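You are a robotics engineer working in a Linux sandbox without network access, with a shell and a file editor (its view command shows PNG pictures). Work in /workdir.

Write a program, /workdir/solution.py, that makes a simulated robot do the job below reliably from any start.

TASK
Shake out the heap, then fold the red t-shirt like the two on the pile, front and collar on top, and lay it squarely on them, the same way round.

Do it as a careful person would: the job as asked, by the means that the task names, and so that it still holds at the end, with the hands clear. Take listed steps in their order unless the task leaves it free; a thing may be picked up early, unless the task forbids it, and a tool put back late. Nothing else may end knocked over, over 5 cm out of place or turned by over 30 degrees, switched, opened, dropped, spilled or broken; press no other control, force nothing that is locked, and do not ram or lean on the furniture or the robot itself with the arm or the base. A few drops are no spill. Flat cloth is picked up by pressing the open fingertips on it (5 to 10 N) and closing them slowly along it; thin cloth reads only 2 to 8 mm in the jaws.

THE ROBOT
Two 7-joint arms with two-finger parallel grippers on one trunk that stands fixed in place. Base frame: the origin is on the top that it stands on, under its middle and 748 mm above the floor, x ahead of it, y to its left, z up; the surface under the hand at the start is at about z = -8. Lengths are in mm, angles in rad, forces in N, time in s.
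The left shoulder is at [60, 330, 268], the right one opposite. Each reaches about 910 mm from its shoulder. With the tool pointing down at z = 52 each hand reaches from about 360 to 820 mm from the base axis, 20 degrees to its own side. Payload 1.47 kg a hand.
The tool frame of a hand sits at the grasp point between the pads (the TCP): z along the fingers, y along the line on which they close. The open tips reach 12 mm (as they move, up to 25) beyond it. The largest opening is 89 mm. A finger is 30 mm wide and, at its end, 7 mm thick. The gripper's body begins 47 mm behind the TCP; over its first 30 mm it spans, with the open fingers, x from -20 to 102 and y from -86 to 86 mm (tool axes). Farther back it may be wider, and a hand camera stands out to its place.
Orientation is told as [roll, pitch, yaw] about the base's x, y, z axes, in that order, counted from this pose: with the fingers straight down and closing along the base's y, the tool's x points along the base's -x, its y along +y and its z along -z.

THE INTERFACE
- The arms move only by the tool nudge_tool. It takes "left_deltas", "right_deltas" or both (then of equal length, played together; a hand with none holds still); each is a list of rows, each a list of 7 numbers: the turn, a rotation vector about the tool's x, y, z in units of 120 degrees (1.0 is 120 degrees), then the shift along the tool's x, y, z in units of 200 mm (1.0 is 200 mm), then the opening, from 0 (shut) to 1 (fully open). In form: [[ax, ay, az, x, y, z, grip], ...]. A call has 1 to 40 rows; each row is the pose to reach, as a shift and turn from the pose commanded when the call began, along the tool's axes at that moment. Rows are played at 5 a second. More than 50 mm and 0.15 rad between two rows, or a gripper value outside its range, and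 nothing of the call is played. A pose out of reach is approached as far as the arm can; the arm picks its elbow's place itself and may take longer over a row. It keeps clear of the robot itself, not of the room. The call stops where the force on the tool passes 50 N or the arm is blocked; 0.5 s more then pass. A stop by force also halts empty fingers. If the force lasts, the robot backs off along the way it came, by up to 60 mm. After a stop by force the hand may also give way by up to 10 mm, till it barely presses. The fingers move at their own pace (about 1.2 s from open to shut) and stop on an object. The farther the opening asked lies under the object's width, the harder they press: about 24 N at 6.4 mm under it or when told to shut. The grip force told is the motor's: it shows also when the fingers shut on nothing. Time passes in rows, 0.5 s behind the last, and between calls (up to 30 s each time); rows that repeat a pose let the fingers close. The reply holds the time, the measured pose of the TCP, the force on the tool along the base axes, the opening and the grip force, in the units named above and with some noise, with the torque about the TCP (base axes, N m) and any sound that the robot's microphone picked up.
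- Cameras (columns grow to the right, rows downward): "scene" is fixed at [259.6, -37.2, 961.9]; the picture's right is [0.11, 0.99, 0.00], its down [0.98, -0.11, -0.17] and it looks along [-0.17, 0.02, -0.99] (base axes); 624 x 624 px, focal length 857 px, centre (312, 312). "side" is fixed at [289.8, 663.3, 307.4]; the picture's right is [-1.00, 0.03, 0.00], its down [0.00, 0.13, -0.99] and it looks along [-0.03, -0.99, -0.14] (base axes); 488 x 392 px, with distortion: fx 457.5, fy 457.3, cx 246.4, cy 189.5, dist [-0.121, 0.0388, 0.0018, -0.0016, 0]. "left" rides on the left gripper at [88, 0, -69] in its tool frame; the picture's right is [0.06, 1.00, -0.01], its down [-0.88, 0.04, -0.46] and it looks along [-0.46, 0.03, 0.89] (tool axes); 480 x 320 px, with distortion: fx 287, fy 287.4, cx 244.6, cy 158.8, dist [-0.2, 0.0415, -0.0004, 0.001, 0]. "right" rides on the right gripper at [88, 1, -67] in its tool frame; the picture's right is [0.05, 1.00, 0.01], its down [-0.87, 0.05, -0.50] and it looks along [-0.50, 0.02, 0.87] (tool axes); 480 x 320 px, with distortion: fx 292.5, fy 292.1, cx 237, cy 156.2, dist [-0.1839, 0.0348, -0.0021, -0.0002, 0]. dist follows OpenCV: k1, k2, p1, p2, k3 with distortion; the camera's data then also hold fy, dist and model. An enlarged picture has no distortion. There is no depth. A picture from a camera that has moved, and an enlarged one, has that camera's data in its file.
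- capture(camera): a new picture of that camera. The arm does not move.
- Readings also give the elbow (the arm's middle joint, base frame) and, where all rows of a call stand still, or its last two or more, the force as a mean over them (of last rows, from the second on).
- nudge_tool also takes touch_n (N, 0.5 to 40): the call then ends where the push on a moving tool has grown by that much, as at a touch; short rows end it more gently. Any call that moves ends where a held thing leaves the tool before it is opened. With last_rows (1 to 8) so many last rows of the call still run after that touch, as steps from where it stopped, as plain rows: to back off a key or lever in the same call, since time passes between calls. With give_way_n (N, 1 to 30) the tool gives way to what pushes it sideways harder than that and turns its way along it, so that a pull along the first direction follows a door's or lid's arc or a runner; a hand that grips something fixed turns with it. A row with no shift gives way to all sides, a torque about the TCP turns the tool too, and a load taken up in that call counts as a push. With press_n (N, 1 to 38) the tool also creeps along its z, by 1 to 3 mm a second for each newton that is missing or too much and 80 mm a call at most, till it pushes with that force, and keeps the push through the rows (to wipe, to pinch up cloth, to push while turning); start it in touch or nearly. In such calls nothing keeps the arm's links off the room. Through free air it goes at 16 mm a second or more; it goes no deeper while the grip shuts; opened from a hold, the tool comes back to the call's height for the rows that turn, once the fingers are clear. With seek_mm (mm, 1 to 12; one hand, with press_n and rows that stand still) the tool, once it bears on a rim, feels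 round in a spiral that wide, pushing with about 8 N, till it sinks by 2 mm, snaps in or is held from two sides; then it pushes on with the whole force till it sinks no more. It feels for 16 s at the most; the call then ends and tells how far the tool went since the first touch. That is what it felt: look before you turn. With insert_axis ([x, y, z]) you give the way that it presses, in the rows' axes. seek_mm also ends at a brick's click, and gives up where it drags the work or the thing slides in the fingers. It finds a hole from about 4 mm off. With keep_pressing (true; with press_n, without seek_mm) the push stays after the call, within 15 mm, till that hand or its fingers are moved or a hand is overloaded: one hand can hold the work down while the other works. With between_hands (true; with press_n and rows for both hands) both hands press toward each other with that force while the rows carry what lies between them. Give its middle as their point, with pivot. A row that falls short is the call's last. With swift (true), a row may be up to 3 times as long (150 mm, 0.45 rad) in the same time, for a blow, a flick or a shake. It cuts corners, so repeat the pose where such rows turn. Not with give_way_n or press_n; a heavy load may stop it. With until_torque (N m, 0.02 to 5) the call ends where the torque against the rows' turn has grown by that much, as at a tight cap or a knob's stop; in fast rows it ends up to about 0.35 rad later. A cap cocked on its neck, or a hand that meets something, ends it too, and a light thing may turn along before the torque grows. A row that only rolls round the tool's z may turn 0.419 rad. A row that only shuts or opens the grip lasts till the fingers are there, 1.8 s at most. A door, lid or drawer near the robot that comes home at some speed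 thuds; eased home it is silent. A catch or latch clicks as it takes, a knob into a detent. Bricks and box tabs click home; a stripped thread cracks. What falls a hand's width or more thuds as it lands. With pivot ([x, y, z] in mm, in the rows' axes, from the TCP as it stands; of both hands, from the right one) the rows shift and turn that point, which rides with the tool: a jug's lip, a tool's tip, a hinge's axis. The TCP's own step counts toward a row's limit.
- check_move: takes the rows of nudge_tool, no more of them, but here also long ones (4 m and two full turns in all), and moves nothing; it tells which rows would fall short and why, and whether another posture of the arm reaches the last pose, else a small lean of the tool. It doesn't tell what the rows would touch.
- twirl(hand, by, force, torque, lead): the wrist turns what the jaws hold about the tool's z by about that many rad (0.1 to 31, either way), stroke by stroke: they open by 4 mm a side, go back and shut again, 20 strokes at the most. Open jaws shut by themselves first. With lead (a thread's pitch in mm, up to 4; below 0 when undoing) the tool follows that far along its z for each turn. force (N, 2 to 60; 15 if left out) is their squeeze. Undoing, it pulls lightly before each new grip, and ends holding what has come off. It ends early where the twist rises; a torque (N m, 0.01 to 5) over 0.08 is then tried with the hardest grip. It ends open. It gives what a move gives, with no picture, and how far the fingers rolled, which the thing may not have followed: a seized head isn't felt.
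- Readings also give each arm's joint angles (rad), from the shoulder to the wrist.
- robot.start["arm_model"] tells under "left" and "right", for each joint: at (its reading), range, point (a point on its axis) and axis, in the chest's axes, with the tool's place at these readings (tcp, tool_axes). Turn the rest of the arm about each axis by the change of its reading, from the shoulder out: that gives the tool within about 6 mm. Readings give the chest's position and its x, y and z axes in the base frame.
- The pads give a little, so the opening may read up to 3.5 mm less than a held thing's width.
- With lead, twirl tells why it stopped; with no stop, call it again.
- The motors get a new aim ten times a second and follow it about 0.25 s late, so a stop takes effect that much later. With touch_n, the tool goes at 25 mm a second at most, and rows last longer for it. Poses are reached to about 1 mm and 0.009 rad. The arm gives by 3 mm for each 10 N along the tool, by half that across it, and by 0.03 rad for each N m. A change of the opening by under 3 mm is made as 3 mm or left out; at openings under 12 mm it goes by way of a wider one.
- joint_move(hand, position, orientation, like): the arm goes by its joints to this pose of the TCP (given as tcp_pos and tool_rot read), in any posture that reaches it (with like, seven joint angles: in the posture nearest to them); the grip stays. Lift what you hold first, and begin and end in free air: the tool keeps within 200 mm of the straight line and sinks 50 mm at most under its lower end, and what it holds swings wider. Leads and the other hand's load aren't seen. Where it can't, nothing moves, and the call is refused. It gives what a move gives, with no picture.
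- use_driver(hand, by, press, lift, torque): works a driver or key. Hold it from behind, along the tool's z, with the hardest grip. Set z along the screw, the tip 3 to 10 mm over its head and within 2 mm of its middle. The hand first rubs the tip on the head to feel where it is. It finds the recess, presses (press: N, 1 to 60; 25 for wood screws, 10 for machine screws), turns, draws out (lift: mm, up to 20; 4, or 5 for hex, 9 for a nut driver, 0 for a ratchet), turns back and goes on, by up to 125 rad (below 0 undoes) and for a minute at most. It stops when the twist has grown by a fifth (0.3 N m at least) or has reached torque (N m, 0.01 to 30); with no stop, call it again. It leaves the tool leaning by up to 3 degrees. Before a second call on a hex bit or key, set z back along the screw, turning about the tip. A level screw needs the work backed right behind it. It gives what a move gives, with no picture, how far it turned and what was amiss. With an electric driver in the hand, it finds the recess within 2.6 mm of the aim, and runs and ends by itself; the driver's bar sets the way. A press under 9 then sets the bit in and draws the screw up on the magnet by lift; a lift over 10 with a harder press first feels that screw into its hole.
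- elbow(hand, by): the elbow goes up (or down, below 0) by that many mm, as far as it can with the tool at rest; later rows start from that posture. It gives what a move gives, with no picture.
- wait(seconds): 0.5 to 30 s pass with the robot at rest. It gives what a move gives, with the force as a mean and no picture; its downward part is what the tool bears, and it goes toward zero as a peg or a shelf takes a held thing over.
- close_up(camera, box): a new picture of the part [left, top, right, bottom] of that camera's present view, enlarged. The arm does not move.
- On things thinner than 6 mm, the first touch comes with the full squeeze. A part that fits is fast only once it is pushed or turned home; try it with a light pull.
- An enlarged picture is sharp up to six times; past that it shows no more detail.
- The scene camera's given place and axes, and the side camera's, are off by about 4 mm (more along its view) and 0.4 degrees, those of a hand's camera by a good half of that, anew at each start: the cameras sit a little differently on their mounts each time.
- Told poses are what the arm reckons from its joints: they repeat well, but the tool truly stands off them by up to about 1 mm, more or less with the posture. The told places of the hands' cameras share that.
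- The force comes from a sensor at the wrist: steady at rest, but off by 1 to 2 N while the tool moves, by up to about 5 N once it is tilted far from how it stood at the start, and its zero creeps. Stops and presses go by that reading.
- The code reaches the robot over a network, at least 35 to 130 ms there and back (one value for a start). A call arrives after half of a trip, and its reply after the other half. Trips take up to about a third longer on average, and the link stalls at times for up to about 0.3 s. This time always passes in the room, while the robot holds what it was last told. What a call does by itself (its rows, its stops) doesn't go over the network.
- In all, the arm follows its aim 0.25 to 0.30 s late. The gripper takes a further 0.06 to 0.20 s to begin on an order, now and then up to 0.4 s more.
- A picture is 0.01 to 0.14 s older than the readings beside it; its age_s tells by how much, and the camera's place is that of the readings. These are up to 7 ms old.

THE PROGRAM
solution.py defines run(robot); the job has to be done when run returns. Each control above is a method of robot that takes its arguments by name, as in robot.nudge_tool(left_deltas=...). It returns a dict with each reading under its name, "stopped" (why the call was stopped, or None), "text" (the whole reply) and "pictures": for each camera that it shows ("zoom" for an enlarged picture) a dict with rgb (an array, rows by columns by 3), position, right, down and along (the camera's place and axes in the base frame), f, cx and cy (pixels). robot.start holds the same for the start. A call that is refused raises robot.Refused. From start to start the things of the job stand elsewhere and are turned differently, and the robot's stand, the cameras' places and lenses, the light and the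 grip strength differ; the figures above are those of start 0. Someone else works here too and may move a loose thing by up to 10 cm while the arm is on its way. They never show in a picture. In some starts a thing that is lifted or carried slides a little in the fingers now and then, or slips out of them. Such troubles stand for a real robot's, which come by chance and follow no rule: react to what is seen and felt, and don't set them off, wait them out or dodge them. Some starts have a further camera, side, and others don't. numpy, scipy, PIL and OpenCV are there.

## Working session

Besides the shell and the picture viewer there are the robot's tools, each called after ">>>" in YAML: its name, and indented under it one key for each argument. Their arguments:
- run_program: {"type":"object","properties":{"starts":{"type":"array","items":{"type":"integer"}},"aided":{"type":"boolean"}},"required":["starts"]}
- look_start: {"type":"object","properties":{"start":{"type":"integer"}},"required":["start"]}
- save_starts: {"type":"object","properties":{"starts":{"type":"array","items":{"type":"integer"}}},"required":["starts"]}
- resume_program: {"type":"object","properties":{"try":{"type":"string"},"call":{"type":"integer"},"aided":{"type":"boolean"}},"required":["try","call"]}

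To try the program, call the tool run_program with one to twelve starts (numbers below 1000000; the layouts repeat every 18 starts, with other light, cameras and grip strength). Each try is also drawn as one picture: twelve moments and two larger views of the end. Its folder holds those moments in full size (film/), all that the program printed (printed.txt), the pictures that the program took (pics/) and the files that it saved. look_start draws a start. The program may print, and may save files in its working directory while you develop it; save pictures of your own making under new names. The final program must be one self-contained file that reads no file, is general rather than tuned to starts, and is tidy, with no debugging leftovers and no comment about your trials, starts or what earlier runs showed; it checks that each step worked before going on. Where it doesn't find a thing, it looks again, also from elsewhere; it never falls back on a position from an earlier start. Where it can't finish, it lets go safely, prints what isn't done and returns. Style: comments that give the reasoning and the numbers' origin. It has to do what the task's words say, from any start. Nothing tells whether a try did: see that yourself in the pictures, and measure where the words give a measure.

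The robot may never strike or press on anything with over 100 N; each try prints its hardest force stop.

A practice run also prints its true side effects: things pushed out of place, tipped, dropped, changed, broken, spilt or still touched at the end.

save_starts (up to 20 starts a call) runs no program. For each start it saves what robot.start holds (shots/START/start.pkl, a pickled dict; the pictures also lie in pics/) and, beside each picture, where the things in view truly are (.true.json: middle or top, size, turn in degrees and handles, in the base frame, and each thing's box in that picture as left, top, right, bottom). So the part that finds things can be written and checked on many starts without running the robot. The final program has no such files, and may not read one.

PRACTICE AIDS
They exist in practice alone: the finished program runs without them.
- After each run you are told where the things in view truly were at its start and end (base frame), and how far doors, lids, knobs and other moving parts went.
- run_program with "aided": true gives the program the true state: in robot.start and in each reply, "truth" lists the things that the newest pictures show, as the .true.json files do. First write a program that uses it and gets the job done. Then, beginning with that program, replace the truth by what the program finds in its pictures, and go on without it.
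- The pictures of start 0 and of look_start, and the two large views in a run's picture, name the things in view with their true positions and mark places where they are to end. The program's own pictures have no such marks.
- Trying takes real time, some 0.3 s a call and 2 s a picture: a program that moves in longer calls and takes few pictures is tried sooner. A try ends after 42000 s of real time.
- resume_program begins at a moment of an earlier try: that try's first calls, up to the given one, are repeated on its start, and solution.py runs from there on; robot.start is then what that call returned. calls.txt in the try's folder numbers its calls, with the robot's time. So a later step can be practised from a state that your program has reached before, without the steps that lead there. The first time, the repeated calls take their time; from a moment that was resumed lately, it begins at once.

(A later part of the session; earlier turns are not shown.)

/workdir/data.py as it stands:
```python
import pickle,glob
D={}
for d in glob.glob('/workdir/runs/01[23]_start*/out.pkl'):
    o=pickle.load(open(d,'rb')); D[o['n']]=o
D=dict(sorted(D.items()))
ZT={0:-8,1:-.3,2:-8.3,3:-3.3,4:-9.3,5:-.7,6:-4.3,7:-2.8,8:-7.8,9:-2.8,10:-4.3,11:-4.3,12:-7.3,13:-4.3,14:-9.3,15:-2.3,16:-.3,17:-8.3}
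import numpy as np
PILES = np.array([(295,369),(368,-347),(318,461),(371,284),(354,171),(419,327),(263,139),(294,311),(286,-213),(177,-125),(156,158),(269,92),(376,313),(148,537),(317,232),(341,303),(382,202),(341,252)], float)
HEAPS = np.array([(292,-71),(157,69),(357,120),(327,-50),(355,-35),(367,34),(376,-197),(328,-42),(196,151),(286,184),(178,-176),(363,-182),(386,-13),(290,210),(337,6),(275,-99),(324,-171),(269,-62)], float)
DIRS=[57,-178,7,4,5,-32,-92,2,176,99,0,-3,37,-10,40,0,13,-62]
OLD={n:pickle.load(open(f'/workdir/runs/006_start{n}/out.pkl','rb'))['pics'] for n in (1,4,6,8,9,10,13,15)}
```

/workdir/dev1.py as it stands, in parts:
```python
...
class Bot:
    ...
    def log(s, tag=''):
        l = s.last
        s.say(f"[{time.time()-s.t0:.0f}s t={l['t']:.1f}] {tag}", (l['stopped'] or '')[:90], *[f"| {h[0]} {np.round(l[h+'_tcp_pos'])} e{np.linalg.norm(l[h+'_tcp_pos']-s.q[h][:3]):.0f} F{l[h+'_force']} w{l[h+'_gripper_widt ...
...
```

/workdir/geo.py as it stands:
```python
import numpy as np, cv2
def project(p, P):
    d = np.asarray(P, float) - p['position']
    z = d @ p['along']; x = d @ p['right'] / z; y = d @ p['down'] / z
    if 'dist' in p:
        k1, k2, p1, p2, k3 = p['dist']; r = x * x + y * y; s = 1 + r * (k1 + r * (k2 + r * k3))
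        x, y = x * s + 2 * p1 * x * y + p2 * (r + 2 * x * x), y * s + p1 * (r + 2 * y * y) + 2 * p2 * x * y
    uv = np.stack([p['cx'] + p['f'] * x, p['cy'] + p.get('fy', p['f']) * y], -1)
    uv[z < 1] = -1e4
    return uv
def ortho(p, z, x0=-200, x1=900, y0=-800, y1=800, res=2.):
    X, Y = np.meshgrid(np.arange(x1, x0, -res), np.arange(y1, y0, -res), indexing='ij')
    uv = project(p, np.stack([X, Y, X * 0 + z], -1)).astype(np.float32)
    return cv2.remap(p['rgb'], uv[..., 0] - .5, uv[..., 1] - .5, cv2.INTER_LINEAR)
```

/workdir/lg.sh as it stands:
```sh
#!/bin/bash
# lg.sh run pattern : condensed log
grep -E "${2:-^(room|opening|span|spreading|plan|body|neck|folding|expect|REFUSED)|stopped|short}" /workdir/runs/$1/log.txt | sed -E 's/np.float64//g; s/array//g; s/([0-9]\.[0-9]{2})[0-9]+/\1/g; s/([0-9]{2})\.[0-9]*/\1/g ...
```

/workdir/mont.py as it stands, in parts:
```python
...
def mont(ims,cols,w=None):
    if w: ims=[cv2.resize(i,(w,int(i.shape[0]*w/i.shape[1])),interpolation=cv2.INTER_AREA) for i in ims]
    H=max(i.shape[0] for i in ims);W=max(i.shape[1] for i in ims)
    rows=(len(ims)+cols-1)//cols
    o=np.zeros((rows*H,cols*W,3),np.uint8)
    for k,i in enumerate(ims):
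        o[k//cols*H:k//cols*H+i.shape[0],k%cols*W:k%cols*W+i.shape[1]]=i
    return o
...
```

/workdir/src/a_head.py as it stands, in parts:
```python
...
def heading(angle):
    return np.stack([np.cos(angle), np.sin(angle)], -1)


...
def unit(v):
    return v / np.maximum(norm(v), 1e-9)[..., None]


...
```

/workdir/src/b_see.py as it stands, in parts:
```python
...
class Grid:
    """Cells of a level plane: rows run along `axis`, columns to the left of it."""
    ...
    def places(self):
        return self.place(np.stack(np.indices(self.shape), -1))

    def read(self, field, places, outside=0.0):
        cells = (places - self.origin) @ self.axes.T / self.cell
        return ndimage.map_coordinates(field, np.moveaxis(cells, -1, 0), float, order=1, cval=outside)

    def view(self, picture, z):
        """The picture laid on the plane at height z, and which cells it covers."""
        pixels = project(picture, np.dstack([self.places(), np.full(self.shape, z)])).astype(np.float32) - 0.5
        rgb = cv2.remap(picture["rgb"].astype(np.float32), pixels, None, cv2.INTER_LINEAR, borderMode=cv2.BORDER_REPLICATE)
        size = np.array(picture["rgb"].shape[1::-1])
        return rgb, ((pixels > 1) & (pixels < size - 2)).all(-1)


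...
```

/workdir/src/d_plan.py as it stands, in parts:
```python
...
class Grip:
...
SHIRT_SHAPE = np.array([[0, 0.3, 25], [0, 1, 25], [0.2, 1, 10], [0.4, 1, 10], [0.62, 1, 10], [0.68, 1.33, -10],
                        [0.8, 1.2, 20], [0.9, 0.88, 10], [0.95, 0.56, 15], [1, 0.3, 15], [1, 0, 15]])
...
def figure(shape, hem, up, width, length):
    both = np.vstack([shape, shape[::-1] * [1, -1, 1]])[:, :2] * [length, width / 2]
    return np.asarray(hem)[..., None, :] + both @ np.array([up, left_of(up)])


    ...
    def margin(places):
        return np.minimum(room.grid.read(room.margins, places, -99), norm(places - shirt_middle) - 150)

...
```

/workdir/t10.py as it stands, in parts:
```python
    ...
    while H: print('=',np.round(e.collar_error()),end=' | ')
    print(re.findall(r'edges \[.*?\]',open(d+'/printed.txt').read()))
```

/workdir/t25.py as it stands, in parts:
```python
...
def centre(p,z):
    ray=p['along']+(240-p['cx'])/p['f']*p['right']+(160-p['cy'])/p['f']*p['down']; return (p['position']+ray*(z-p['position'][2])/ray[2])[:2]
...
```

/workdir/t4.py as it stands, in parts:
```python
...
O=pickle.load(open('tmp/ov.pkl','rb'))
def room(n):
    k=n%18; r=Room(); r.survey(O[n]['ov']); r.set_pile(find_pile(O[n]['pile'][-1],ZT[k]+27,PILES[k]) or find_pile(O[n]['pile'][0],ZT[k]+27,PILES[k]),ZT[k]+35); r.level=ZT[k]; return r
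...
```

View /workdir/tmp/a.png

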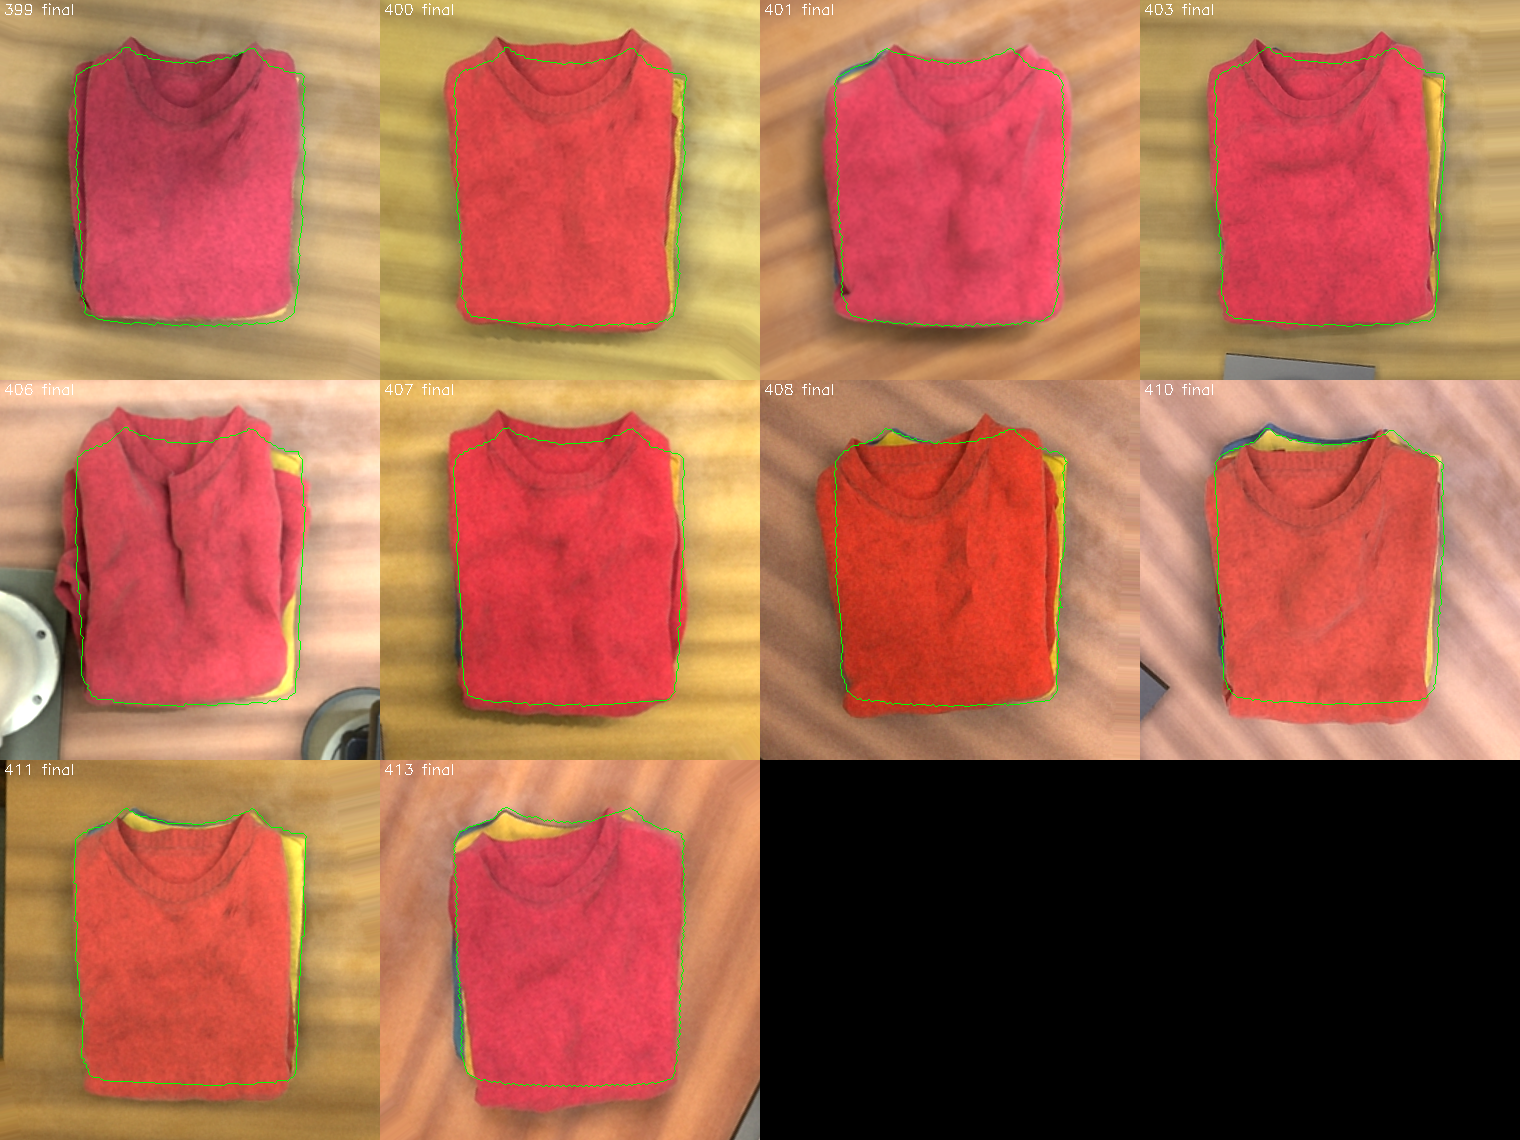

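```bash
cd /workdir && for r in 409 427; do echo == $r; ./lg.sh 026_start$r '^(room|opening|goal|spreading|body|neck|folding|expect|REFUSED|fetch|stacking|slid|from home|tips)|stopped|short' 200; done; cat st.py | head -40
```

```text
== 409
[29s t=30] touch_bench<get_bearings<work stopped in row 18 left hand: the force on the tool changed by as much as was asked; the commanded | l [390 481 20] F[0.5,0.0,0.3] w40 el[137 365 553] j7 -2.4
room -4.28 660 pile [140 540] -11 177 217 29
stacking 9975 60,-60,0,8,20
fetching 94 [180 -60]
slid True [180 -60] 0.0
[245s t=81] slide<fetch_pile<get_bearings<work stopped in row 3 left hand: the held thing left the tool; the commanded pose is now the measured o | l [315 480 64] F[-0.5,0.1,0.0] w84 el[ 63 321 566] j
stacking 30 58,-58,0,0,40
body None False False
opening 42 [543,150 ],[-1.,0.] 175
opening 42 [543,150 ],[-1.,0.] 175
tips [[232,275 ],[348,144]]
[553s t=154] stretch<shake_out<spread<work stopped in row 23 right hand: the force on the tool changed by as much as was asked; the commanded | l [396 367 396] F[-0.6,-3.5,-0.5] w1.9 el[-43 329 547] j
opening 36 [549,182],[-0.98,-0.17] 453
body [552,138],[-1. ,0.05],313,301,7.81,-27,[335,315,310,308,296,293,289,284,279,274,268,259,248] False False
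goal 138 [574 ,187],[-0.98,-0.17],0
neckline 0.29 -6
body [575,188 ],[-0.98,-0.19],324,440,3.83,-1.0,[337,381,396,414,431,432,425,429,426,408,392,380,357] True False
folding cost 115 0
expect 318 435 got [575 189] [-0.98 -0.2 ] 323 440 3.43 49
expect 242 435 got [584 155 ] [-0.98 -0.19] 257 437 2.76 43
[1259s t=298] pinch<turn_over<fold_second_side<persist stopped in row 3 right hand: the force on the tool passed its limit at 50 N the readings are from | l [584 36 30] F[-0.5,-0.3,-0.3] w34 el[246 22
from home [-180 60] 0.33 173 217
slid True [-180 60] 0.0
[1335s t=332] slide<return_pile stopped in row 3 left hand: the held thing left the tool; the commanded pose is now the measured o | l [149 535 84] F[-0.2,-0.4,-0.1] w84 el[ -6 279 554] j7 2.4
from home [ 4.5 -3.65] 1.25 168 203
== 427
[34s t=37] touch_bench<get_bearings<work stopped in row 18 left hand: the force on the tool changed by as much as was asked; the commanded | l [411 480 19] F[-0.5,-0.2,0.8] w40 el[149 367 549] j7 -2.4
room -4.51 660 pile [142 537] -12 178 220 29
stacking 8921 61,-61,0,8,20
fetching 92 [180 -60]
slid True [180 -60] 0.0
[248s t=88] slide<fetch_pile<get_bearings<work stopped in row 3 left hand: the held thing left the tool; the commanded pose is now the measured o | l [318 478 63] F[0.3,0.3,0.3] w84 el[ 65 322 566] j7
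stacking 29 59,-59,0,0,40
body None False False
opening 28 [545,150 ],[-1.,0.] 177
opening 28 [545,150 ],[-1.,0.] 177
tips [[232,268],[349,134]]
[569s t=149] stretch<shake_out<spread<work stopped in row 24 left hand: the held thing left the tool; the commanded pose is now the measured | l [400 403 398] F[-0.1,-0.1,-0.3] w0.0 el[-11 340 557] j7
opening 37 [391,12 ],[-0.5 ,0.87] 490
body None False False
opening 51 [523,94],[-0.98,0.17] 241
opening 51 [523,94],[-0.98,0.17] 241
tips [[412,193],[411,-47]]
[1076s t=239] stretch<shake_out<spread<work stopped in row 21 left hand: the force on the tool changed by as much as was asked; the commanded | l [416 345 400] F[-0.5,-3.3,-0.3] w4.2 el[-36 365 548] j
opening 27 [487,150 ],[-1.,0.] 439
body None False False
opening 39 [523,94],[-0.98,0.17] 282
opening 39 [523,94],[-0.98,0.17] 282
tips [[367,173],[202,-55]]
[1400s t=295] stretch<shake_out<spread<work stopped in row 11 left hand: the force on the tool changed by as much as was asked; the commanded | l [411 302 398] F[-0.9,-3.7,-0.4] w2.3 el[ 4 383 555] j7
opening 17 [569,80],[-0.98,0.17] 352
body [383,314],[-0.1 ,-0.99],299,416,7.78,-15,[373,388,392,401,408,407,409,414,400,397,381,358,337] False False
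opening 26 [545,150 ],[-1.,0.] 394
opening 26 [545,150 ],[-1.,0.] 394
tips [[571,63],[185,-19]]
[1772s t=354] stretch<shake_out<spread<work stopped in row 18 right hand: the force on the tool changed by as much as was asked; the commanded | l [398 379 401] F[-0.2,-3.4,0.0] w4.9 el[-28 376 549] j
opening 27 [550,173 ],[-0.98,-0.17] 457
body [550,177],[-0.98,-0.19],314,301,3.34,7.0,[295,285,291,288,288,293,296,299,300,301,302,295,314] False False
goal 141 [577,198],[-0.98,-0.17],0
neckline 0.74 0
body [578,195],[-0.98,-0.18],316,443,2.39,-6.0,[359,381,395,413,433,432,434,436,431,420,404,391,375] True True
goal 275 [400 ,350],[-0.,-1.],0
body [408,357],[ 0.,-1.],306,438,5.39,24,[366,374,379,386,398,410,434,434,431,407,384,359,322] False False
opening 46 [432,3.97],[-0.5 ,0.87] 373
opening 46 [432,3.97],[-0.5 ,0.87] 373
tips [[597,44],[224,28]]
[2592s t=582] stretch<shake_out<spread<work stopped in row 21 left hand: the force on the tool changed by as much as was asked; the commanded | l [563 263 400] F[-2.3,-2.7,-1.0] w3.4 el[ 83 342 565] j
opening 35 [395,17],[-0.5 ,0.87] 464
body [426,35],[-0.6,0.8],317,301,2.65,45,[285,283,287,290,293,296,298,301,301,302,304,302,314] False False
goal 141 [577,198],[-0.98,-0.17],0
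from home [-169 55] -2.80 161 207
slid True [-169 55] 0.0
[2959s t=703] slide<return_pile stopped in row 3 left hand: the held thing left the tool; the commanded pose is now the measured o | l [151 533 82] F[-0.3,-0.1,-0.3] w84 el[ -3 276 554] j7 2.4
from home [-4.55 4.77] -1.67 161 203
# st.py RUNGLOB [width] : one row per run, ortho views of every shirt look
import sys,pickle,glob,cv2,numpy as np
from geo import *; from mont import mont
w=int(sys.argv[2]) if len(sys.argv)>2 else 220; cols=int(sys.argv[3]) if len(sys.argv)>3 else 7
skip=(sys.argv[4] if len(sys.argv)>4 else '').split(',')
ims=[]
for d in sorted(sum((glob.glob(f'runs/{g}') for g in sys.argv[1].split(',')),[])):
    P=[p for p in pickle.load(open(d+'/pics.pkl','rb')) if p['who'].startswith('enlarge<shirt')][1:]
    P=[p for i,p in enumerate(P) if not (i and p['tag'].startswith('side') and P[i-1]['tag'].startswith('spread')) and p['tag'].split('_')[0] not in skip]
    for p in P:
        ray=p['along']+(240-p['cx'])/p['f']*p['right']+(160-p['cy'])/p['f']*p['down']; z=35 if 'final' in p['tag'] else 0
        c=p['position']+ray*(z-p['position'][2])/ray[2]; h=170 if p['tag'][:3] in('pac','fin') else 290
        im=np.ascontiguousarray(ortho(p,z,c[0]-h,c[0]+h,c[1]-h,c[1]+h,2*h/w)[:w,:w,::-1]); cv2.putText(im,f"{d.split('start')[1]} {p['tag'].split('_')[0]} {c[0]:.0f},{c[1]:.0f}",(3,12),0,.4,(255,255,255),1); ims.append(im)
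    if len(sys.argv)<6: ims+=[np.zeros((w,w,3),np.uint8)]*(-len(ims)%cols)
cv2.imwrite('tmp/a.png',mont(ims,cols))
```

```bash
cd /workdir && python3 st.py '026_start409,026_start427,026_start406' 250 6 '' x; grep -B6 -A3 'passed its limit' runs/026_start409/log.txt | cut -c1-330; ls runs/026_start409/film | head -20
```

```text
   check can<approach<pinch<turn_over<fold_second every row is in reach
[1249s t=296.7] approach<pinch<turn_over<fold_second_sid  | l [584  35  97] F[-0.4, -0.4, -0.4] w34.4 el[223 234 498] j7 -2.3 | r [264 -61  94] F[0.6, -0.1, -0.1] w45.6 el[  60 -341  566] j7 0.7
   pic 28 side_left capture<pinch<turn_over<fold_second_side {}
drift [ 0. -0.]
   pic 29 side_right capture<pinch<turn_over<fold_second_side {}
drift [ 0. -0.]
[1259s t=298.5] pinch<turn_over<fold_second_side<persist stopped in row 3 (right hand): the force on the tool passed its limit at 50 N (the readings are from | l [584  36  30] F[-0.5, -0.3, -0.3] w34.4 el[246 222 474] j7 -2.3 | r [264 -62  29] F[0.1, 0.1, 1.2] w45.6 el[  93 -285  560] j7 0.7
[1274s t=300.0] let_go<work  | l [583  36  90] F[-0.6, 0.1, -0.3] w34.4 el[225 236 497] j7 -2.3 | r [264 -62  90] F[0.4, -0.4, 0.4] w45.6 el[  61 -337  566] j7 0.7
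[1275s t=301.4] withdraw<let_go<work  | l [527  93 192] F[-0.6, -0.2, 0.0] w34.4 el[141 288 551] j7 -2.4 | r [208  -5 191] F[0.6, -0.1, 0.0] w45.6 el[  35 -370  562] j7 0.9
[1276s t=303.0] let_go  | l [527  93 251] F[-0.4, 0.1, -0.2] w34.4 el[127 294 556] j7 -2.4 | r [207  -5 251] F[0.5, -0.3, -0.1] w45.6 el[  29 -387  559] j7 0.9
00_0s.png
01_15s.png
02_32s.png
03_76s.png
04_91s.png
05_139s.png
06_155s.png
07_208s.png
08_237s.png
09_264s.png
10_313s.png
11_344s.png
```

View /workdir/tmp/a.png

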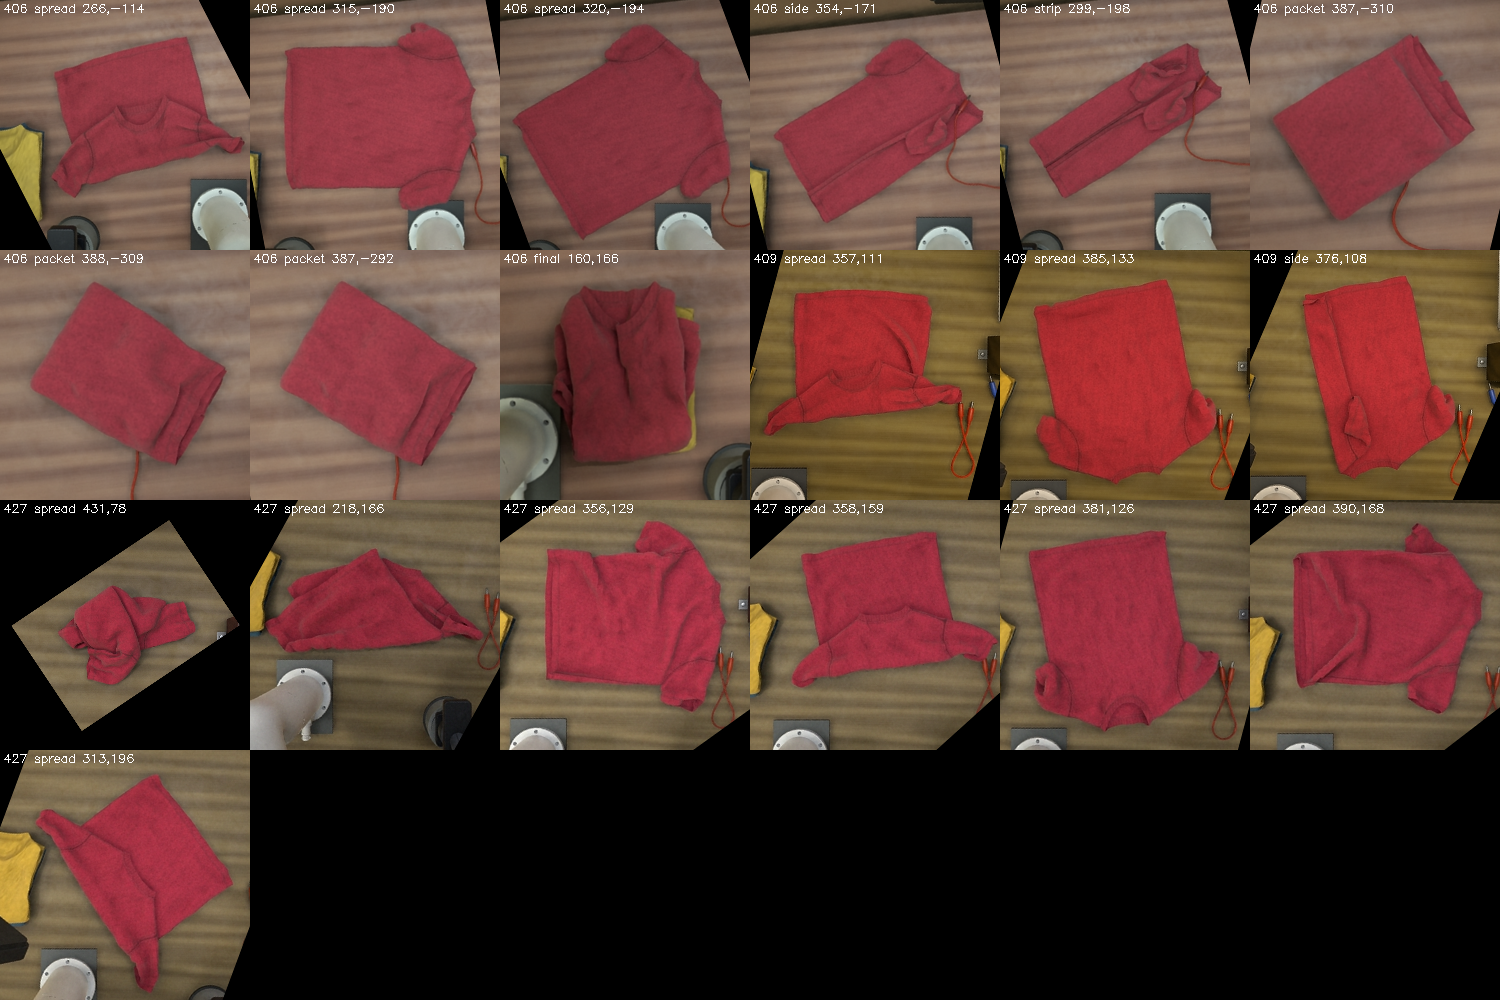

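```bash
cd /workdir && cat t25.py; cat t4.py; cat collect.py; ./lg.sh 026_start406 '^(room|opening|goal|spreading|body|neck|folding|expect|REFUSED|fetch|stacking|slid|from home|tips|carry|packet|collar|   sides|tuck)' 170
```

```text
from t4 import *
np.set_printoptions(precision=2,suppress=True,linewidth=200)
def centre(p,z):
    ray=p['along']+(240-p['cx'])/p['f']*p['right']+(160-p['cy'])/p['f']*p['down']; return (p['position']+ray*(z-p['position'][2])/ray[2])[:2]
def state(run):
    n=int(run.split('start')[1]); P=pickle.load(open(f'runs/{run}/pics.pkl','rb')); L=open(f'runs/{run}/log.txt').read().replace('[',' ').replace(']',' ').split('\n')
    t=[l for l in L if l.startswith('room')][0].split(); r=Room(); r.survey([p for p in P if 'overviews' in p['who']][:2]); top=float(t[9])
    for p in [p for p in P if p['who'].startswith('enlarge<pile') and not p['tag'].startswith('fin')][1:]: r.set_pile(find_pile(p,top-8,centre(p,top)),top)
    r.level=float(t[1]); return r,P,L
def outl(p,z): g=Grid(centre(p,z),350); return Outline(g,red_cloth(*g.view(p,z),1.))
if __name__=='__main__':
    r,P,L=state(sys.argv[1]); c,st=plan_stacking(r); e=[l for l in L if l.startswith('expect')][-1].split()
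    pk=folded_body(outl([p for p in P if p['tag'].startswith('packet') and p['tag'][-1]=='Z'][-1],r.level+12),unit(np.array([float(e[6]),float(e[7])])))
    for c,plan in itertools.islice(plan_tracks(carries(pk,st,r)[0][1][1],r),1):
      print(c)
      for h in HANDS[:1]:
        b,j,cc=arm_shape(h,plan[h]); print(np.c_[plan[h][:,:6],b[:,7].round(),j[:,[0,1,3,4,5]],cc][-6:])
from data import D,ZT,PILES,HEAPS; from rooms import *; import time,sys; from mont import mont
from multiprocessing import Pool
np.set_printoptions(precision=0,suppress=True,linewidth=200)
O=pickle.load(open('tmp/ov.pkl','rb'))
def room(n):
    k=n%18; r=Room(); r.survey(O[n]['ov']); r.set_pile(find_pile(O[n]['pile'][-1],ZT[k]+27,PILES[k]) or find_pile(O[n]['pile'][0],ZT[k]+27,PILES[k]),ZT[k]+35); r.level=ZT[k]; return r
def heap(n):
    k=n%18
    if k in D: g=Grid(HEAPS[k],330); return Outline(g,red_cloth(*g.view(D[k]['heapZ'],ZT[k]+4),1.))
    return outline_of(room_of('runs/021_start351')[1][0],ZT[k]+4)
def f(n):
    t=time.time(); r=room(n); c,st=plan_stacking(r)
    if c>UNSAFE: by=plan_fetching(np.array(HEAPS[n%18]),r); print('fetch',c,by); r.set_pile(r.pile.moved(by),r.pile_top); c,st=plan_stacking(r)
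    s=f'{n}/{n%18} stack {c:.0f} {np.array(st[0])} {st[1:]}'
    G=tip_grips(tip_pairs(find_tips(heap(n),r),None,None,320,None)[0],42)[0][1]
    c,tr=plan_opening([g.held for g in G],G[0].out+G[1].out,416,320,436,r,functools.partial(lay_tracks,G))
    e=np.array([t_[-3].pose[:2] for t_ in tr]); up=unit(tr[0][-1].pose[:2]-e[0]); a=e.mean(0)-250*up
    s+=f' | open {c:.0f} {a} {np.degrees(angle_of(up)):.0f} {time.time()-t:.0f}s'
    G=[Grip(a+k*143*left_of(up),-up,24,8) for k in (1,-1)]
    import parts; S={}; parts.say=lambda *a: S.update({a[0]:a}); c,tr=plan_spreading(G,False,320,436,st,r); pl=S['goal'][2]; s+=' TWO'*('spreading' in S)
    s+=f' | spread {c:.0f} (lay {best_cost(tr,r):.0f} fold {np.array([f(pl) for f in folding_costs(320,436,st,r)])} crowd {crowding(SHIRT_SHAPE,*pl[:2],320,436,r):.0f}) {pl[0]} {np.degrees(angle_of(pl[1])):.0f} pull {pl[2]} {time.time()-t:.0f}s'
    print(s,flush=True)
    g=Grid((380,0),(420,660),3.2); X=g.places(); A,B=(g.view(p,0)[0] for p in O[n]['ov'])
    im=np.where(X[...,1:]>0,A,B); m=r.margin(X)<0; im[m]=im[m]*.5+[0,30,110]; im[r.grid.read(r.standing[0][1],X,99)<1]+=[60,0,0]; im[r.grid.read(r.standing[1][1],X,99)<1]+=[0,60,0]; im=np.clip(im,0,255).astype(np.uint8)
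    for P,col in ((figure(SHIRT_SHAPE,*pl[:2],320,436),(255,255,255)),(cv2.convexHull(np.float32([*e,a+160*left_of(up),a-160*left_of(up)]))[:,0],(0,255,0))): cv2.polylines(im,[((P-g.origin)/g.cell)[:,::-1].astype(np.int32)],True,col)
    im=im[::-1,::-1,::-1].copy(); cv2.putText(im,str(n),(3,14),0,.5,(255,255,255),1); return im
if __name__=='__main__': cv2.imwrite('tmp/a.png',mont(Pool(2).map(f,[int(a) for a in sys.argv[1:]],1),4))
# gather overview / pile pictures of all logged runs -> tmp/ov.pkl
import pickle,glob,numpy as np
from data import D,ZT,PILES,DIRS
out={}
for d in sorted(glob.glob('runs/01[23]_start*')):
    try: o=pickle.load(open(d+'/out.pkl','rb'))
    except Exception: continue
    n=int(d.split('start')[1]); out[n]=dict(ov=[o['survey_left'],o['survey_right']],pile=[o[k] for k in ('pileZ','pile2Z') if k in o])
for d in sorted(glob.glob('runs/01[4-9]_start*')+glob.glob('runs/0[2-9]?_start*')):
    try: P=pickle.load(open(d+'/pics.pkl','rb')); n=int(d.split('start')[1])
    except Exception: continue
    ov=[p for p in P if 'overviews' in p.get('who','')][:2]
    if len(ov)==2: out[n]=dict(ov=ov,pile=[p for p in P if p['who'].startswith('enlarge<pile<get')])
for v in out.values():
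    for p in v['ov']+v['pile']: p.pop('truth',None)
pickle.dump(out,open('tmp/ov.pkl','wb')); print(len(out))
room -3.79 563 pile [155 158] 3.41 177 218 31
stacking 98 60,-60,0,8,20
body None False False
opening 32 [ 494,-190 ],[-1.,0.] 176
opening 32 [ 494,-190 ],[-1.,0.] 176
tips [[ 114,-122],[ 245,-240]]
opening 32 [ 509,-123],[-0.98,-0.17] 393
body [ 434,-100],[-0.97,-0.25],324,276,5.05,41,[289,277,279,278,273,273,275,273,272,277,271,261,291] False False
goal 490 [200,-10],[ 0.5 ,-0.87],0
spreading False 340 [330 ,18],[-0.,-1.]
neckline 0.26 -45
body [331,18],[ 0.02,-1. ],325,440,3.82,7.0,[373,390,403,414,430,438,430,431,434,420,406,394,361] True False
folding cost 967 0
goal 370 [200,-10],[ 0.5 ,-0.87],0
neckline 0.24 9
body [195,-8.44],[ 0.49,-0.87],324,444,2.62,10,[382,397,408,418,430,441,434,431,441,423,409,398,381] True False
folding cost 453 0
expect 319 437 got [196 -7.9 ] [ 0.49 -0.87] 324 444 2.66 46
expect 244 437 got [230 5.69] [ 0.52 -0.86] 241 442 4.05 38
expect 169 437 got [195 -16] [ 0.55 -0.84] 162 444 3.96 6.94
stacking 98 60,-60,0,8,20
expect 169 217 got [ 327 -215 ] [ 0.53 -0.85] 163 224 3.30 8.15
carry 465
packet slide 159 [0. 0.] -1.2
slid True [0. 0.] -1.2
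expect 169 217 got [ 445 -224] [-0.55 -0.84] 162 224 4.03 3.10
carry 244
packet slide 114 [ 0. 20] 0.0
slid True [ 0. 20] 0.0
expect 169 217 got [ 445 -204 ] [-0.53 -0.84] 162 223 3.51 2.72
carry 108
 sides [7.0,3.0]
collar error 5
neckline 0.48 15
```

```bash
cd /workdir && python3 collect.py && cat > t30.py <<'EOF'
# t30.py N.. : overview + free map, large
from t4 import *
ims=[]
for n in map(int,sys.argv[1:]):
    r=room(n); g=Grid((330,0),(330,660),1.8); X=g.places(); A,B=(g.view(p,0)[0] for p in O[n]['ov'])
    im=np.where(X[...,1:]>0,A,B); im=np.clip(im*1.3,0,255).astype(np.uint8)
    cs=cv2.findContours((r.margin(X)>0).astype(np.uint8),cv2.RETR_LIST,cv2.CHAIN_APPROX_NONE)[0]; cv2.drawContours(im,cs,-1,(0,255,255),1)
    pl={10:(np.array([200,-10]),np.array([.5,-.866])),13:(np.array([574,187]),unit(np.array([-.98,-.17])))}.get(n%18)
    if pl: cv2.polylines(im,[((figure(SHIRT_SHAPE,*pl,320,436)-g.origin)/g.cell)[:,::-1].astype(np.int32)],True,(255,255,255))
    im=im[::-1,::-1,::-1].copy(); cv2.putText(im,str(n),(3,14),0,.5,(255,255,255),1); ims.append(im)
cv2.imwrite('tmp/a.png',mont(ims,2))
EOF
OMP_NUM_THREADS=1 python3 t30.py 406 409 388 427
```

```text
139
```

View /workdir/tmp/a.png

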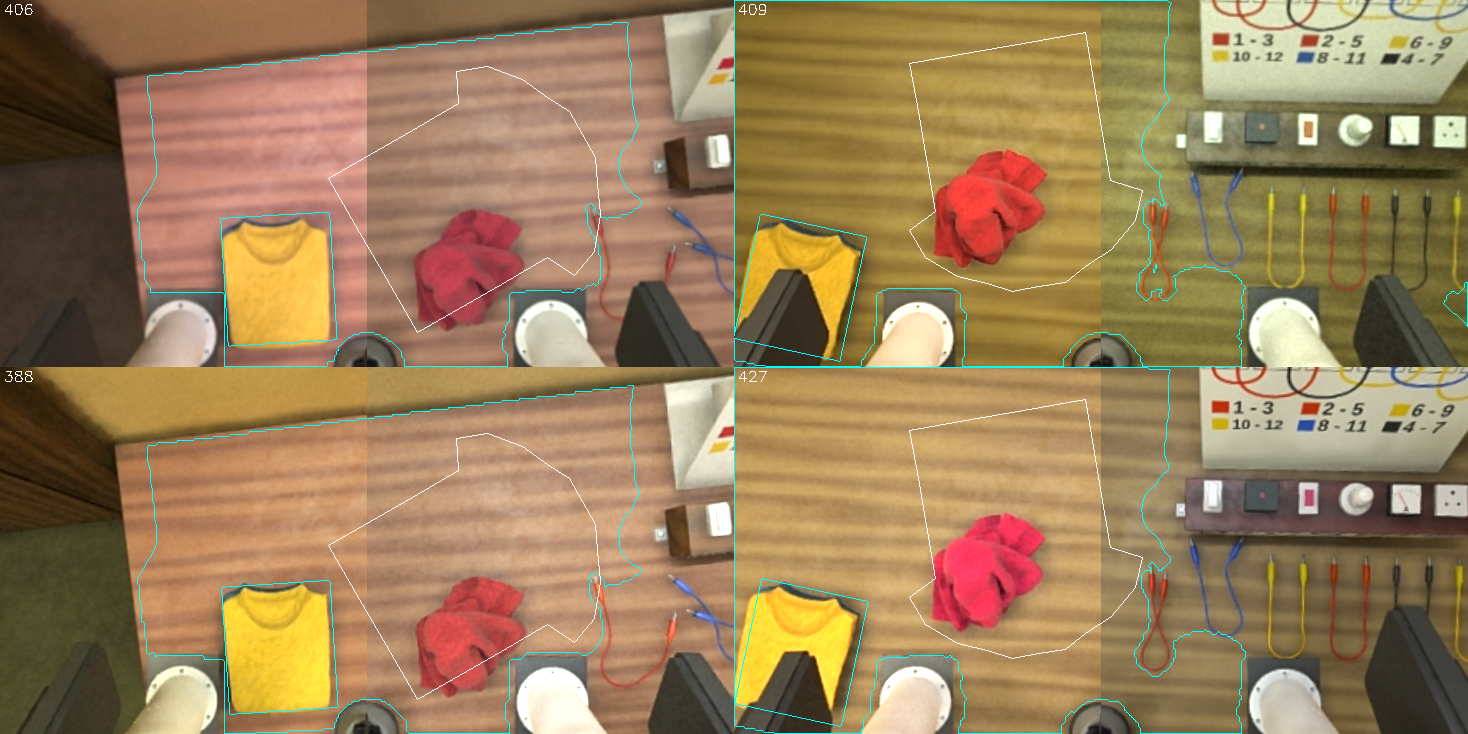

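```bash
cd /workdir && cat t21.py; cat t23.py | head -30
```

```text
from t4 import *
n=int(sys.argv[1]); r=room(n); c,st=plan_stacking(r); print(r.depth,np.degrees(angle_of(r.ahead)),c,st)
pl=free_places(SHIRT_SHAPE,320,436,r,lambda up:0); pin=folding_costs(320,436,st,r,1); ful=folding_costs(320,436,st,r)
def g(a):
    P=sorted([p for p in pl if abs(wrap(angle_of(p[1][1])-np.radians(a)))<.01],key=lambda p:p[0])[:3]; out=[]
    for h,(hem,up) in P:
        if h<500:
            best=min(((hh,q,np.array([f(q) for f in pin])) for hh,q in with_pulls(h,(hem,up),320,436,r)),key=lambda x:x[0]+x[2].sum())
            out.append((best[0]+best[2].sum(),f'{a} crowd {h:.0f} {best[0]:.0f} {hem} pull {best[1][2]} pinch {best[2]}',best[1]))
    if not out: return f'{a} crowd {P[0][0]:.0f} {P[0][1][0]}'
    b=min(out,key=lambda x:x[0]); return b[1]+f' full {np.array([f(b[2]) for f in ful])}'
if __name__=='__main__':
    print('\n'.join(Pool(2).map(g,range(0,360,20),1)))
    G=Grid((300,-20),(340,520),1.3); X=G.places(); A,B=(G.view(p,0)[0] for p in O[n]['ov'])
    im=np.where(X[...,1:]>0,A,B); m=r.margin(X)<0; im[m]=im[m]*.7+[0,20,70]; im[(abs(wrap(X,100))<.66).any(-1)]=255; cv2.imwrite('tmp/a.png',im.astype(np.uint8)[::-1,::-1,::-1])
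from parts import *; import pickle,sys; from mont import mont; from t4 import room,O
ims=[]
for n in map(int,sys.argv[1:]):
    P=O[n]['ov']; r=room(n); s=1 if n%18 in(1,8,9) else -1
    g=Grid((420,s*(200 if n%18==13 else 500)),(300,330),1.6); X=g.places()
    for k,p in enumerate(P):
        im=g.view(p,0)[0]; b=r.grid.read(1.*bare_wood(r.grid,*r.grid.view(p,0)),X)>.5; im[b&~shrink(b,1)]=[0,255,0]
        m=r.grid.read(r.margins,X,-99)<0; im[m&~shrink(m,1)]=[0,80,255]
        H=r.grid.read(r.heights,X)
        for lev,c in ((80,[255,255,255]),(200,[255,0,255])): m=H>lev; im[m&~shrink(m,1)]=c
        im=im.astype(np.uint8)[::-1,::-1,::-1].copy(); cv2.putText(im,str(n),(3,14),0,.5,(255,255,255),1); ims.append(im)
cv2.imwrite('tmp/a.png',mont(ims,4))
```

```bash
cd /workdir && cat > t31.py <<'EOF'
# t31.py RUN.. : every pile close-up, collar-up
from t25 import *
ims=[]
for run in sys.argv[1:]:
    P=pickle.load(open(f'runs/{run}/pics.pkl','rb')); t=[l for l in open(f'runs/{run}/log.txt').read().replace('[',' ').replace(']',' ').split('\n') if l.startswith('room')][0].split()
    for p in [p for p in P if p['who'].startswith('enlarge<pile') or p['who'].startswith('enlarge<shirt') and p['tag'].startswith('fin')][1:]:
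        g=Grid(centre(p,30),150,1.,-heading(np.radians(float(t[6])))); im=np.clip(g.view(p,30)[0]*1.15,0,255).astype(np.uint8)[:,:,::-1].copy(); cv2.putText(im,run[9:]+p['tag'],(3,14),0,.5,(255,255,255),1); ims.append(im)
cv2.imwrite('tmp/a.png',mont(ims,4))
EOF
python3 t31.py 026_start409 026_start427
```

```text
(no output)
```

View /workdir/tmp/a.png

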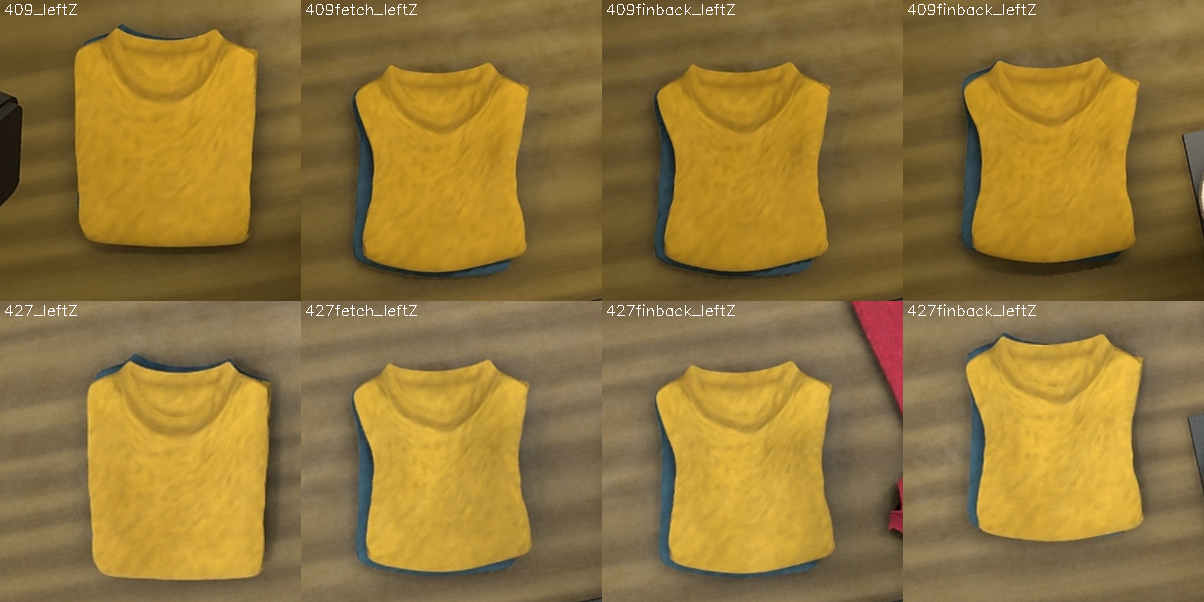

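```bash
cd /workdir && cat > t32.py <<'EOF'
from t25 import *; import glob
ims=[]
for d in sorted(glob.glob('runs/025_*'),key=lambda d:open(d+'/printed.txt').read()):
    P=pickle.load(open(d+'/pics.pkl','rb')); p=[p for p in P if p['who'].startswith('enlarge<pile')][-1]
    g=Grid(centre(p,30),145,1.2,-heading(np.radians(-32))); im=np.clip(g.view(p,30)[0]*1.15,0,255).astype(np.uint8)[:,:,::-1].copy(); cv2.putText(im,open(d+'/printed.txt').read().split('\n')[0],(3,14),0,.42,(255,255,255),1); ims.append(im)
cv2.imwrite('tmp/a.png',mont(ims,6))
EOF
python3 t32.py; tail -3 runs/026_start401/calls.txt; tail -3 runs/026_start408/calls.txt
```

```text
209 417.6 s capture
210 417.8 s close_up
211 418.3 s close_up
154 298.1 s capture
155 298.2 s close_up
156 298.6 s close_up
```

View /workdir/tmp/a.png

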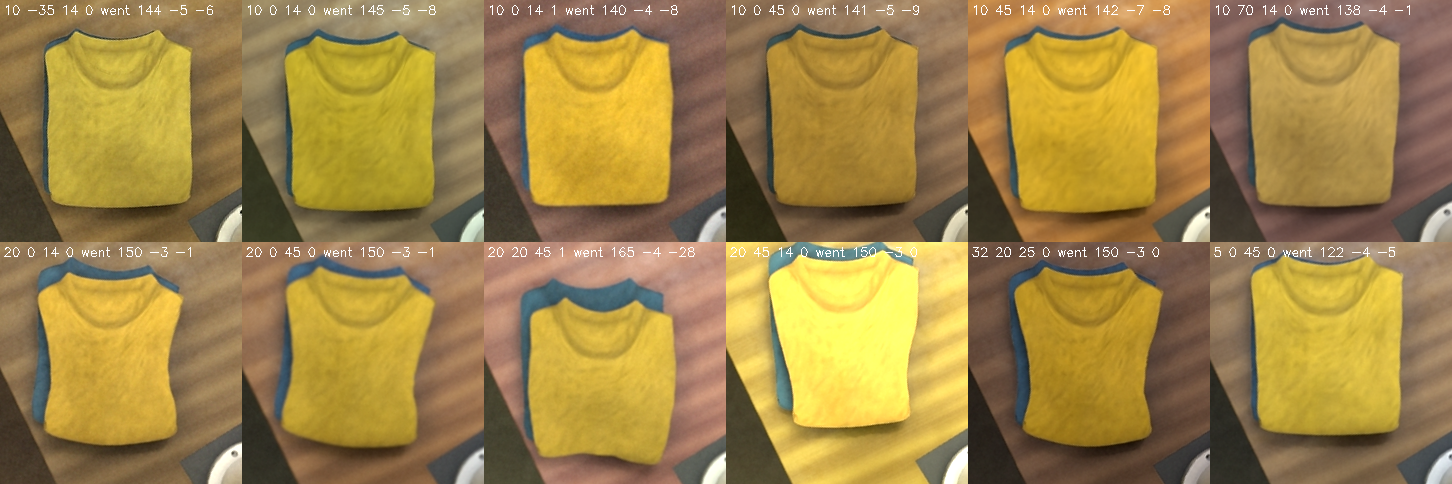

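```bash
cd /workdir && grep -E 'slide<' runs/026_start409/log.txt | cut -c1-170 | head -14; for d in runs/025_*; do echo $(head -1 $d/printed.txt) $(grep '^room' $d/log.txt | cut -c1-10) $(grep -E '\] work ' $d/log.txt | head -3 | sed -E 's/.*\| . \[ *[-0-9]+ +[-0-9]+ +([-0-9]+)\] F(\[[^]]*\]).*/z\1 \2/' | tr '\n' ' '); done
```

```text
[189s t=67.8] swing<swing_round<reach<one_hand<slide<f  | l [178 565 216] F[0.0, 0.1, 0.6] w40.0 el[-20 247 542] j7 2.2
[190s t=68.9] swing<swing_round<reach<one_hand<slide<f  | r [ 162 -500  405] F[0.2, -0.1, 0.1] w88.7 el[ -17 -224  535] j7 -0.2
[191s t=70.6] one_hand<slide<fetch_pile<get_bearings<w  | l [146 539 155] F[0.1, -0.2, 0.3] w85.6 el[-42 229 529] j7 2.2
[194s t=72.2] slide<fetch_pile<get_bearings<work  | l [147 539  34] F[0.0, 0.0, 3.9] w85.9 el[ 50 316 565] j7 2.5
[208s t=75.7] slide<fetch_pile<get_bearings<work  | l [144 542  26] F[0.8, -0.9, 9.7] w86.8 el[ 57 326 566] j7 2.5
[239s t=80.4] slide<fetch_pile<get_bearings<work  | l [315 482   8] F[-6.7, 1.2, 12.7] w90.5 el[113 361 559] j7 2.6
[245s t=81.6] slide<fetch_pile<get_bearings<work stopped in row 3 (left hand): the held thing left the tool; the commanded pose is now the measured o | l [315 480  64] F[
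[248s t=82.6] slide<fetch_pile<get_bearings<work  | l [314 480  65] F[-0.2, -0.1, 0.0] w84.9 el[ 63 321 566] j7 2.5
[250s t=84.1] withdraw<slide<fetch_pile<get_bearings<w  | l [314 480 181] F[-0.3, -0.2, -0.3] w84.9 el[ -6 275 553] j7 2.4 | r [  82 -500  522] F[-0.1, -0.1, -0.1] w88.7 
[1290s t=319.4] swing<swing_round<reach<one_hand<slide<r  | l [322 480 202] F[-0.4, -0.1, 0.1] w88.7 el[-15 290 553] j7 2.4
[1291s t=320.6] swing<swing_round<reach<one_hand<slide<r  | r [ 162 -500  405] F[0.5, 0.1, -0.1] w88.7 el[ -17 -223  535] j7 -0.2
[1292s t=322.1] one_hand<slide<return_pile  | l [323 480 154] F[-0.5, -0.6, -0.1] w85.6 el[  2 299 558] j7 2.4
[1295s t=323.7] slide<return_pile  | l [322 480  32] F[-0.7, -0.6, 2.5] w85.9 el[ 94 347 563] j7 2.5
[1312s t=327.2] slide<return_pile  | l [322 481  26] F[-0.9, -0.2, 9.9] w85.9 el[100 350 562] j7 2.5
20 0 45 0 went 150 -3 -1 room -0.38 z38 [0.2, -0.1, 3.3] z13 [-0.4, 0.0, 10.7] z16 [2.5, -1.6, 6.7]
5 0 45 0 went 122 -4 -5 room -0.50 z37 [-0.2, 0.0, 3.6] z32 [-0.1, -0.1, 4.5] z47 [-0.5, -0.1, 0.3]
10 70 14 0 went 138 -4 -1 room -0.14 z34 [0.0, -0.3, 3.7] z28 [-0.2, -0.1, 9.3] z40 [1.0, -0.3, 1.6]
10 0 14 1 went 140 -4 -8 room -0.40 z36 [-0.2, -0.1, 4.3] z28 [-0.8, 0.1, 9.2] z29 [5.2, -3.6, 11.8]
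10 0 14 0 went 145 -5 -8 room -0.39 z33 [-0.3, 0.0, 4.9] z27 [-0.5, 0.1, 9.2] z33 [2.4, -1.3, 4.7]
20 20 45 1 went 165 -4 -28 room -0.19 z34 [-0.5, -0.3, 5.9] z13 [0.2, -0.3, 12.5] z4 [5.4, -2.9, 12.0]
32 20 25 0 went 150 -3 0 room -0.38 z39 [-0.3, 0.2, 3.1] z-9 [0.0, 1.7, 17.7] z-7 [8.7, -4.5, 19.2]
10 -35 14 0 went 144 -5 -6 room -0.32 z35 [0.0, -0.2, 3.9] z28 [-0.6, 0.0, 9.3] z30 [3.4, -2.2, 6.9]
10 45 14 0 went 142 -7 -8 room -0.22 z38 [0.1, -0.1, 2.6] z30 [-0.3, -0.4, 10.3] z40 [0.6, -1.1, 2.0]
20 0 14 0 went 150 -3 -1 room -1.37 z30 [-0.7, 0.0, 7.5] z10 [-1.2, -0.8, 13.9] z4 [4.6, -2.8, 10.8]
20 45 14 0 went 150 -3 0 room -0.29 z32 [0.1, -0.2, 5.1] z12 [0.1, -0.5, 12.7] z6 [4.2, -2.6, 9.0]
10 0 45 0 went 141 -5 -9 room -0.64 z35 [0.0, -0.6, 4.5] z28 [0.3, -0.2, 9.3] z38 [1.3, -0.9, 1.7]
```

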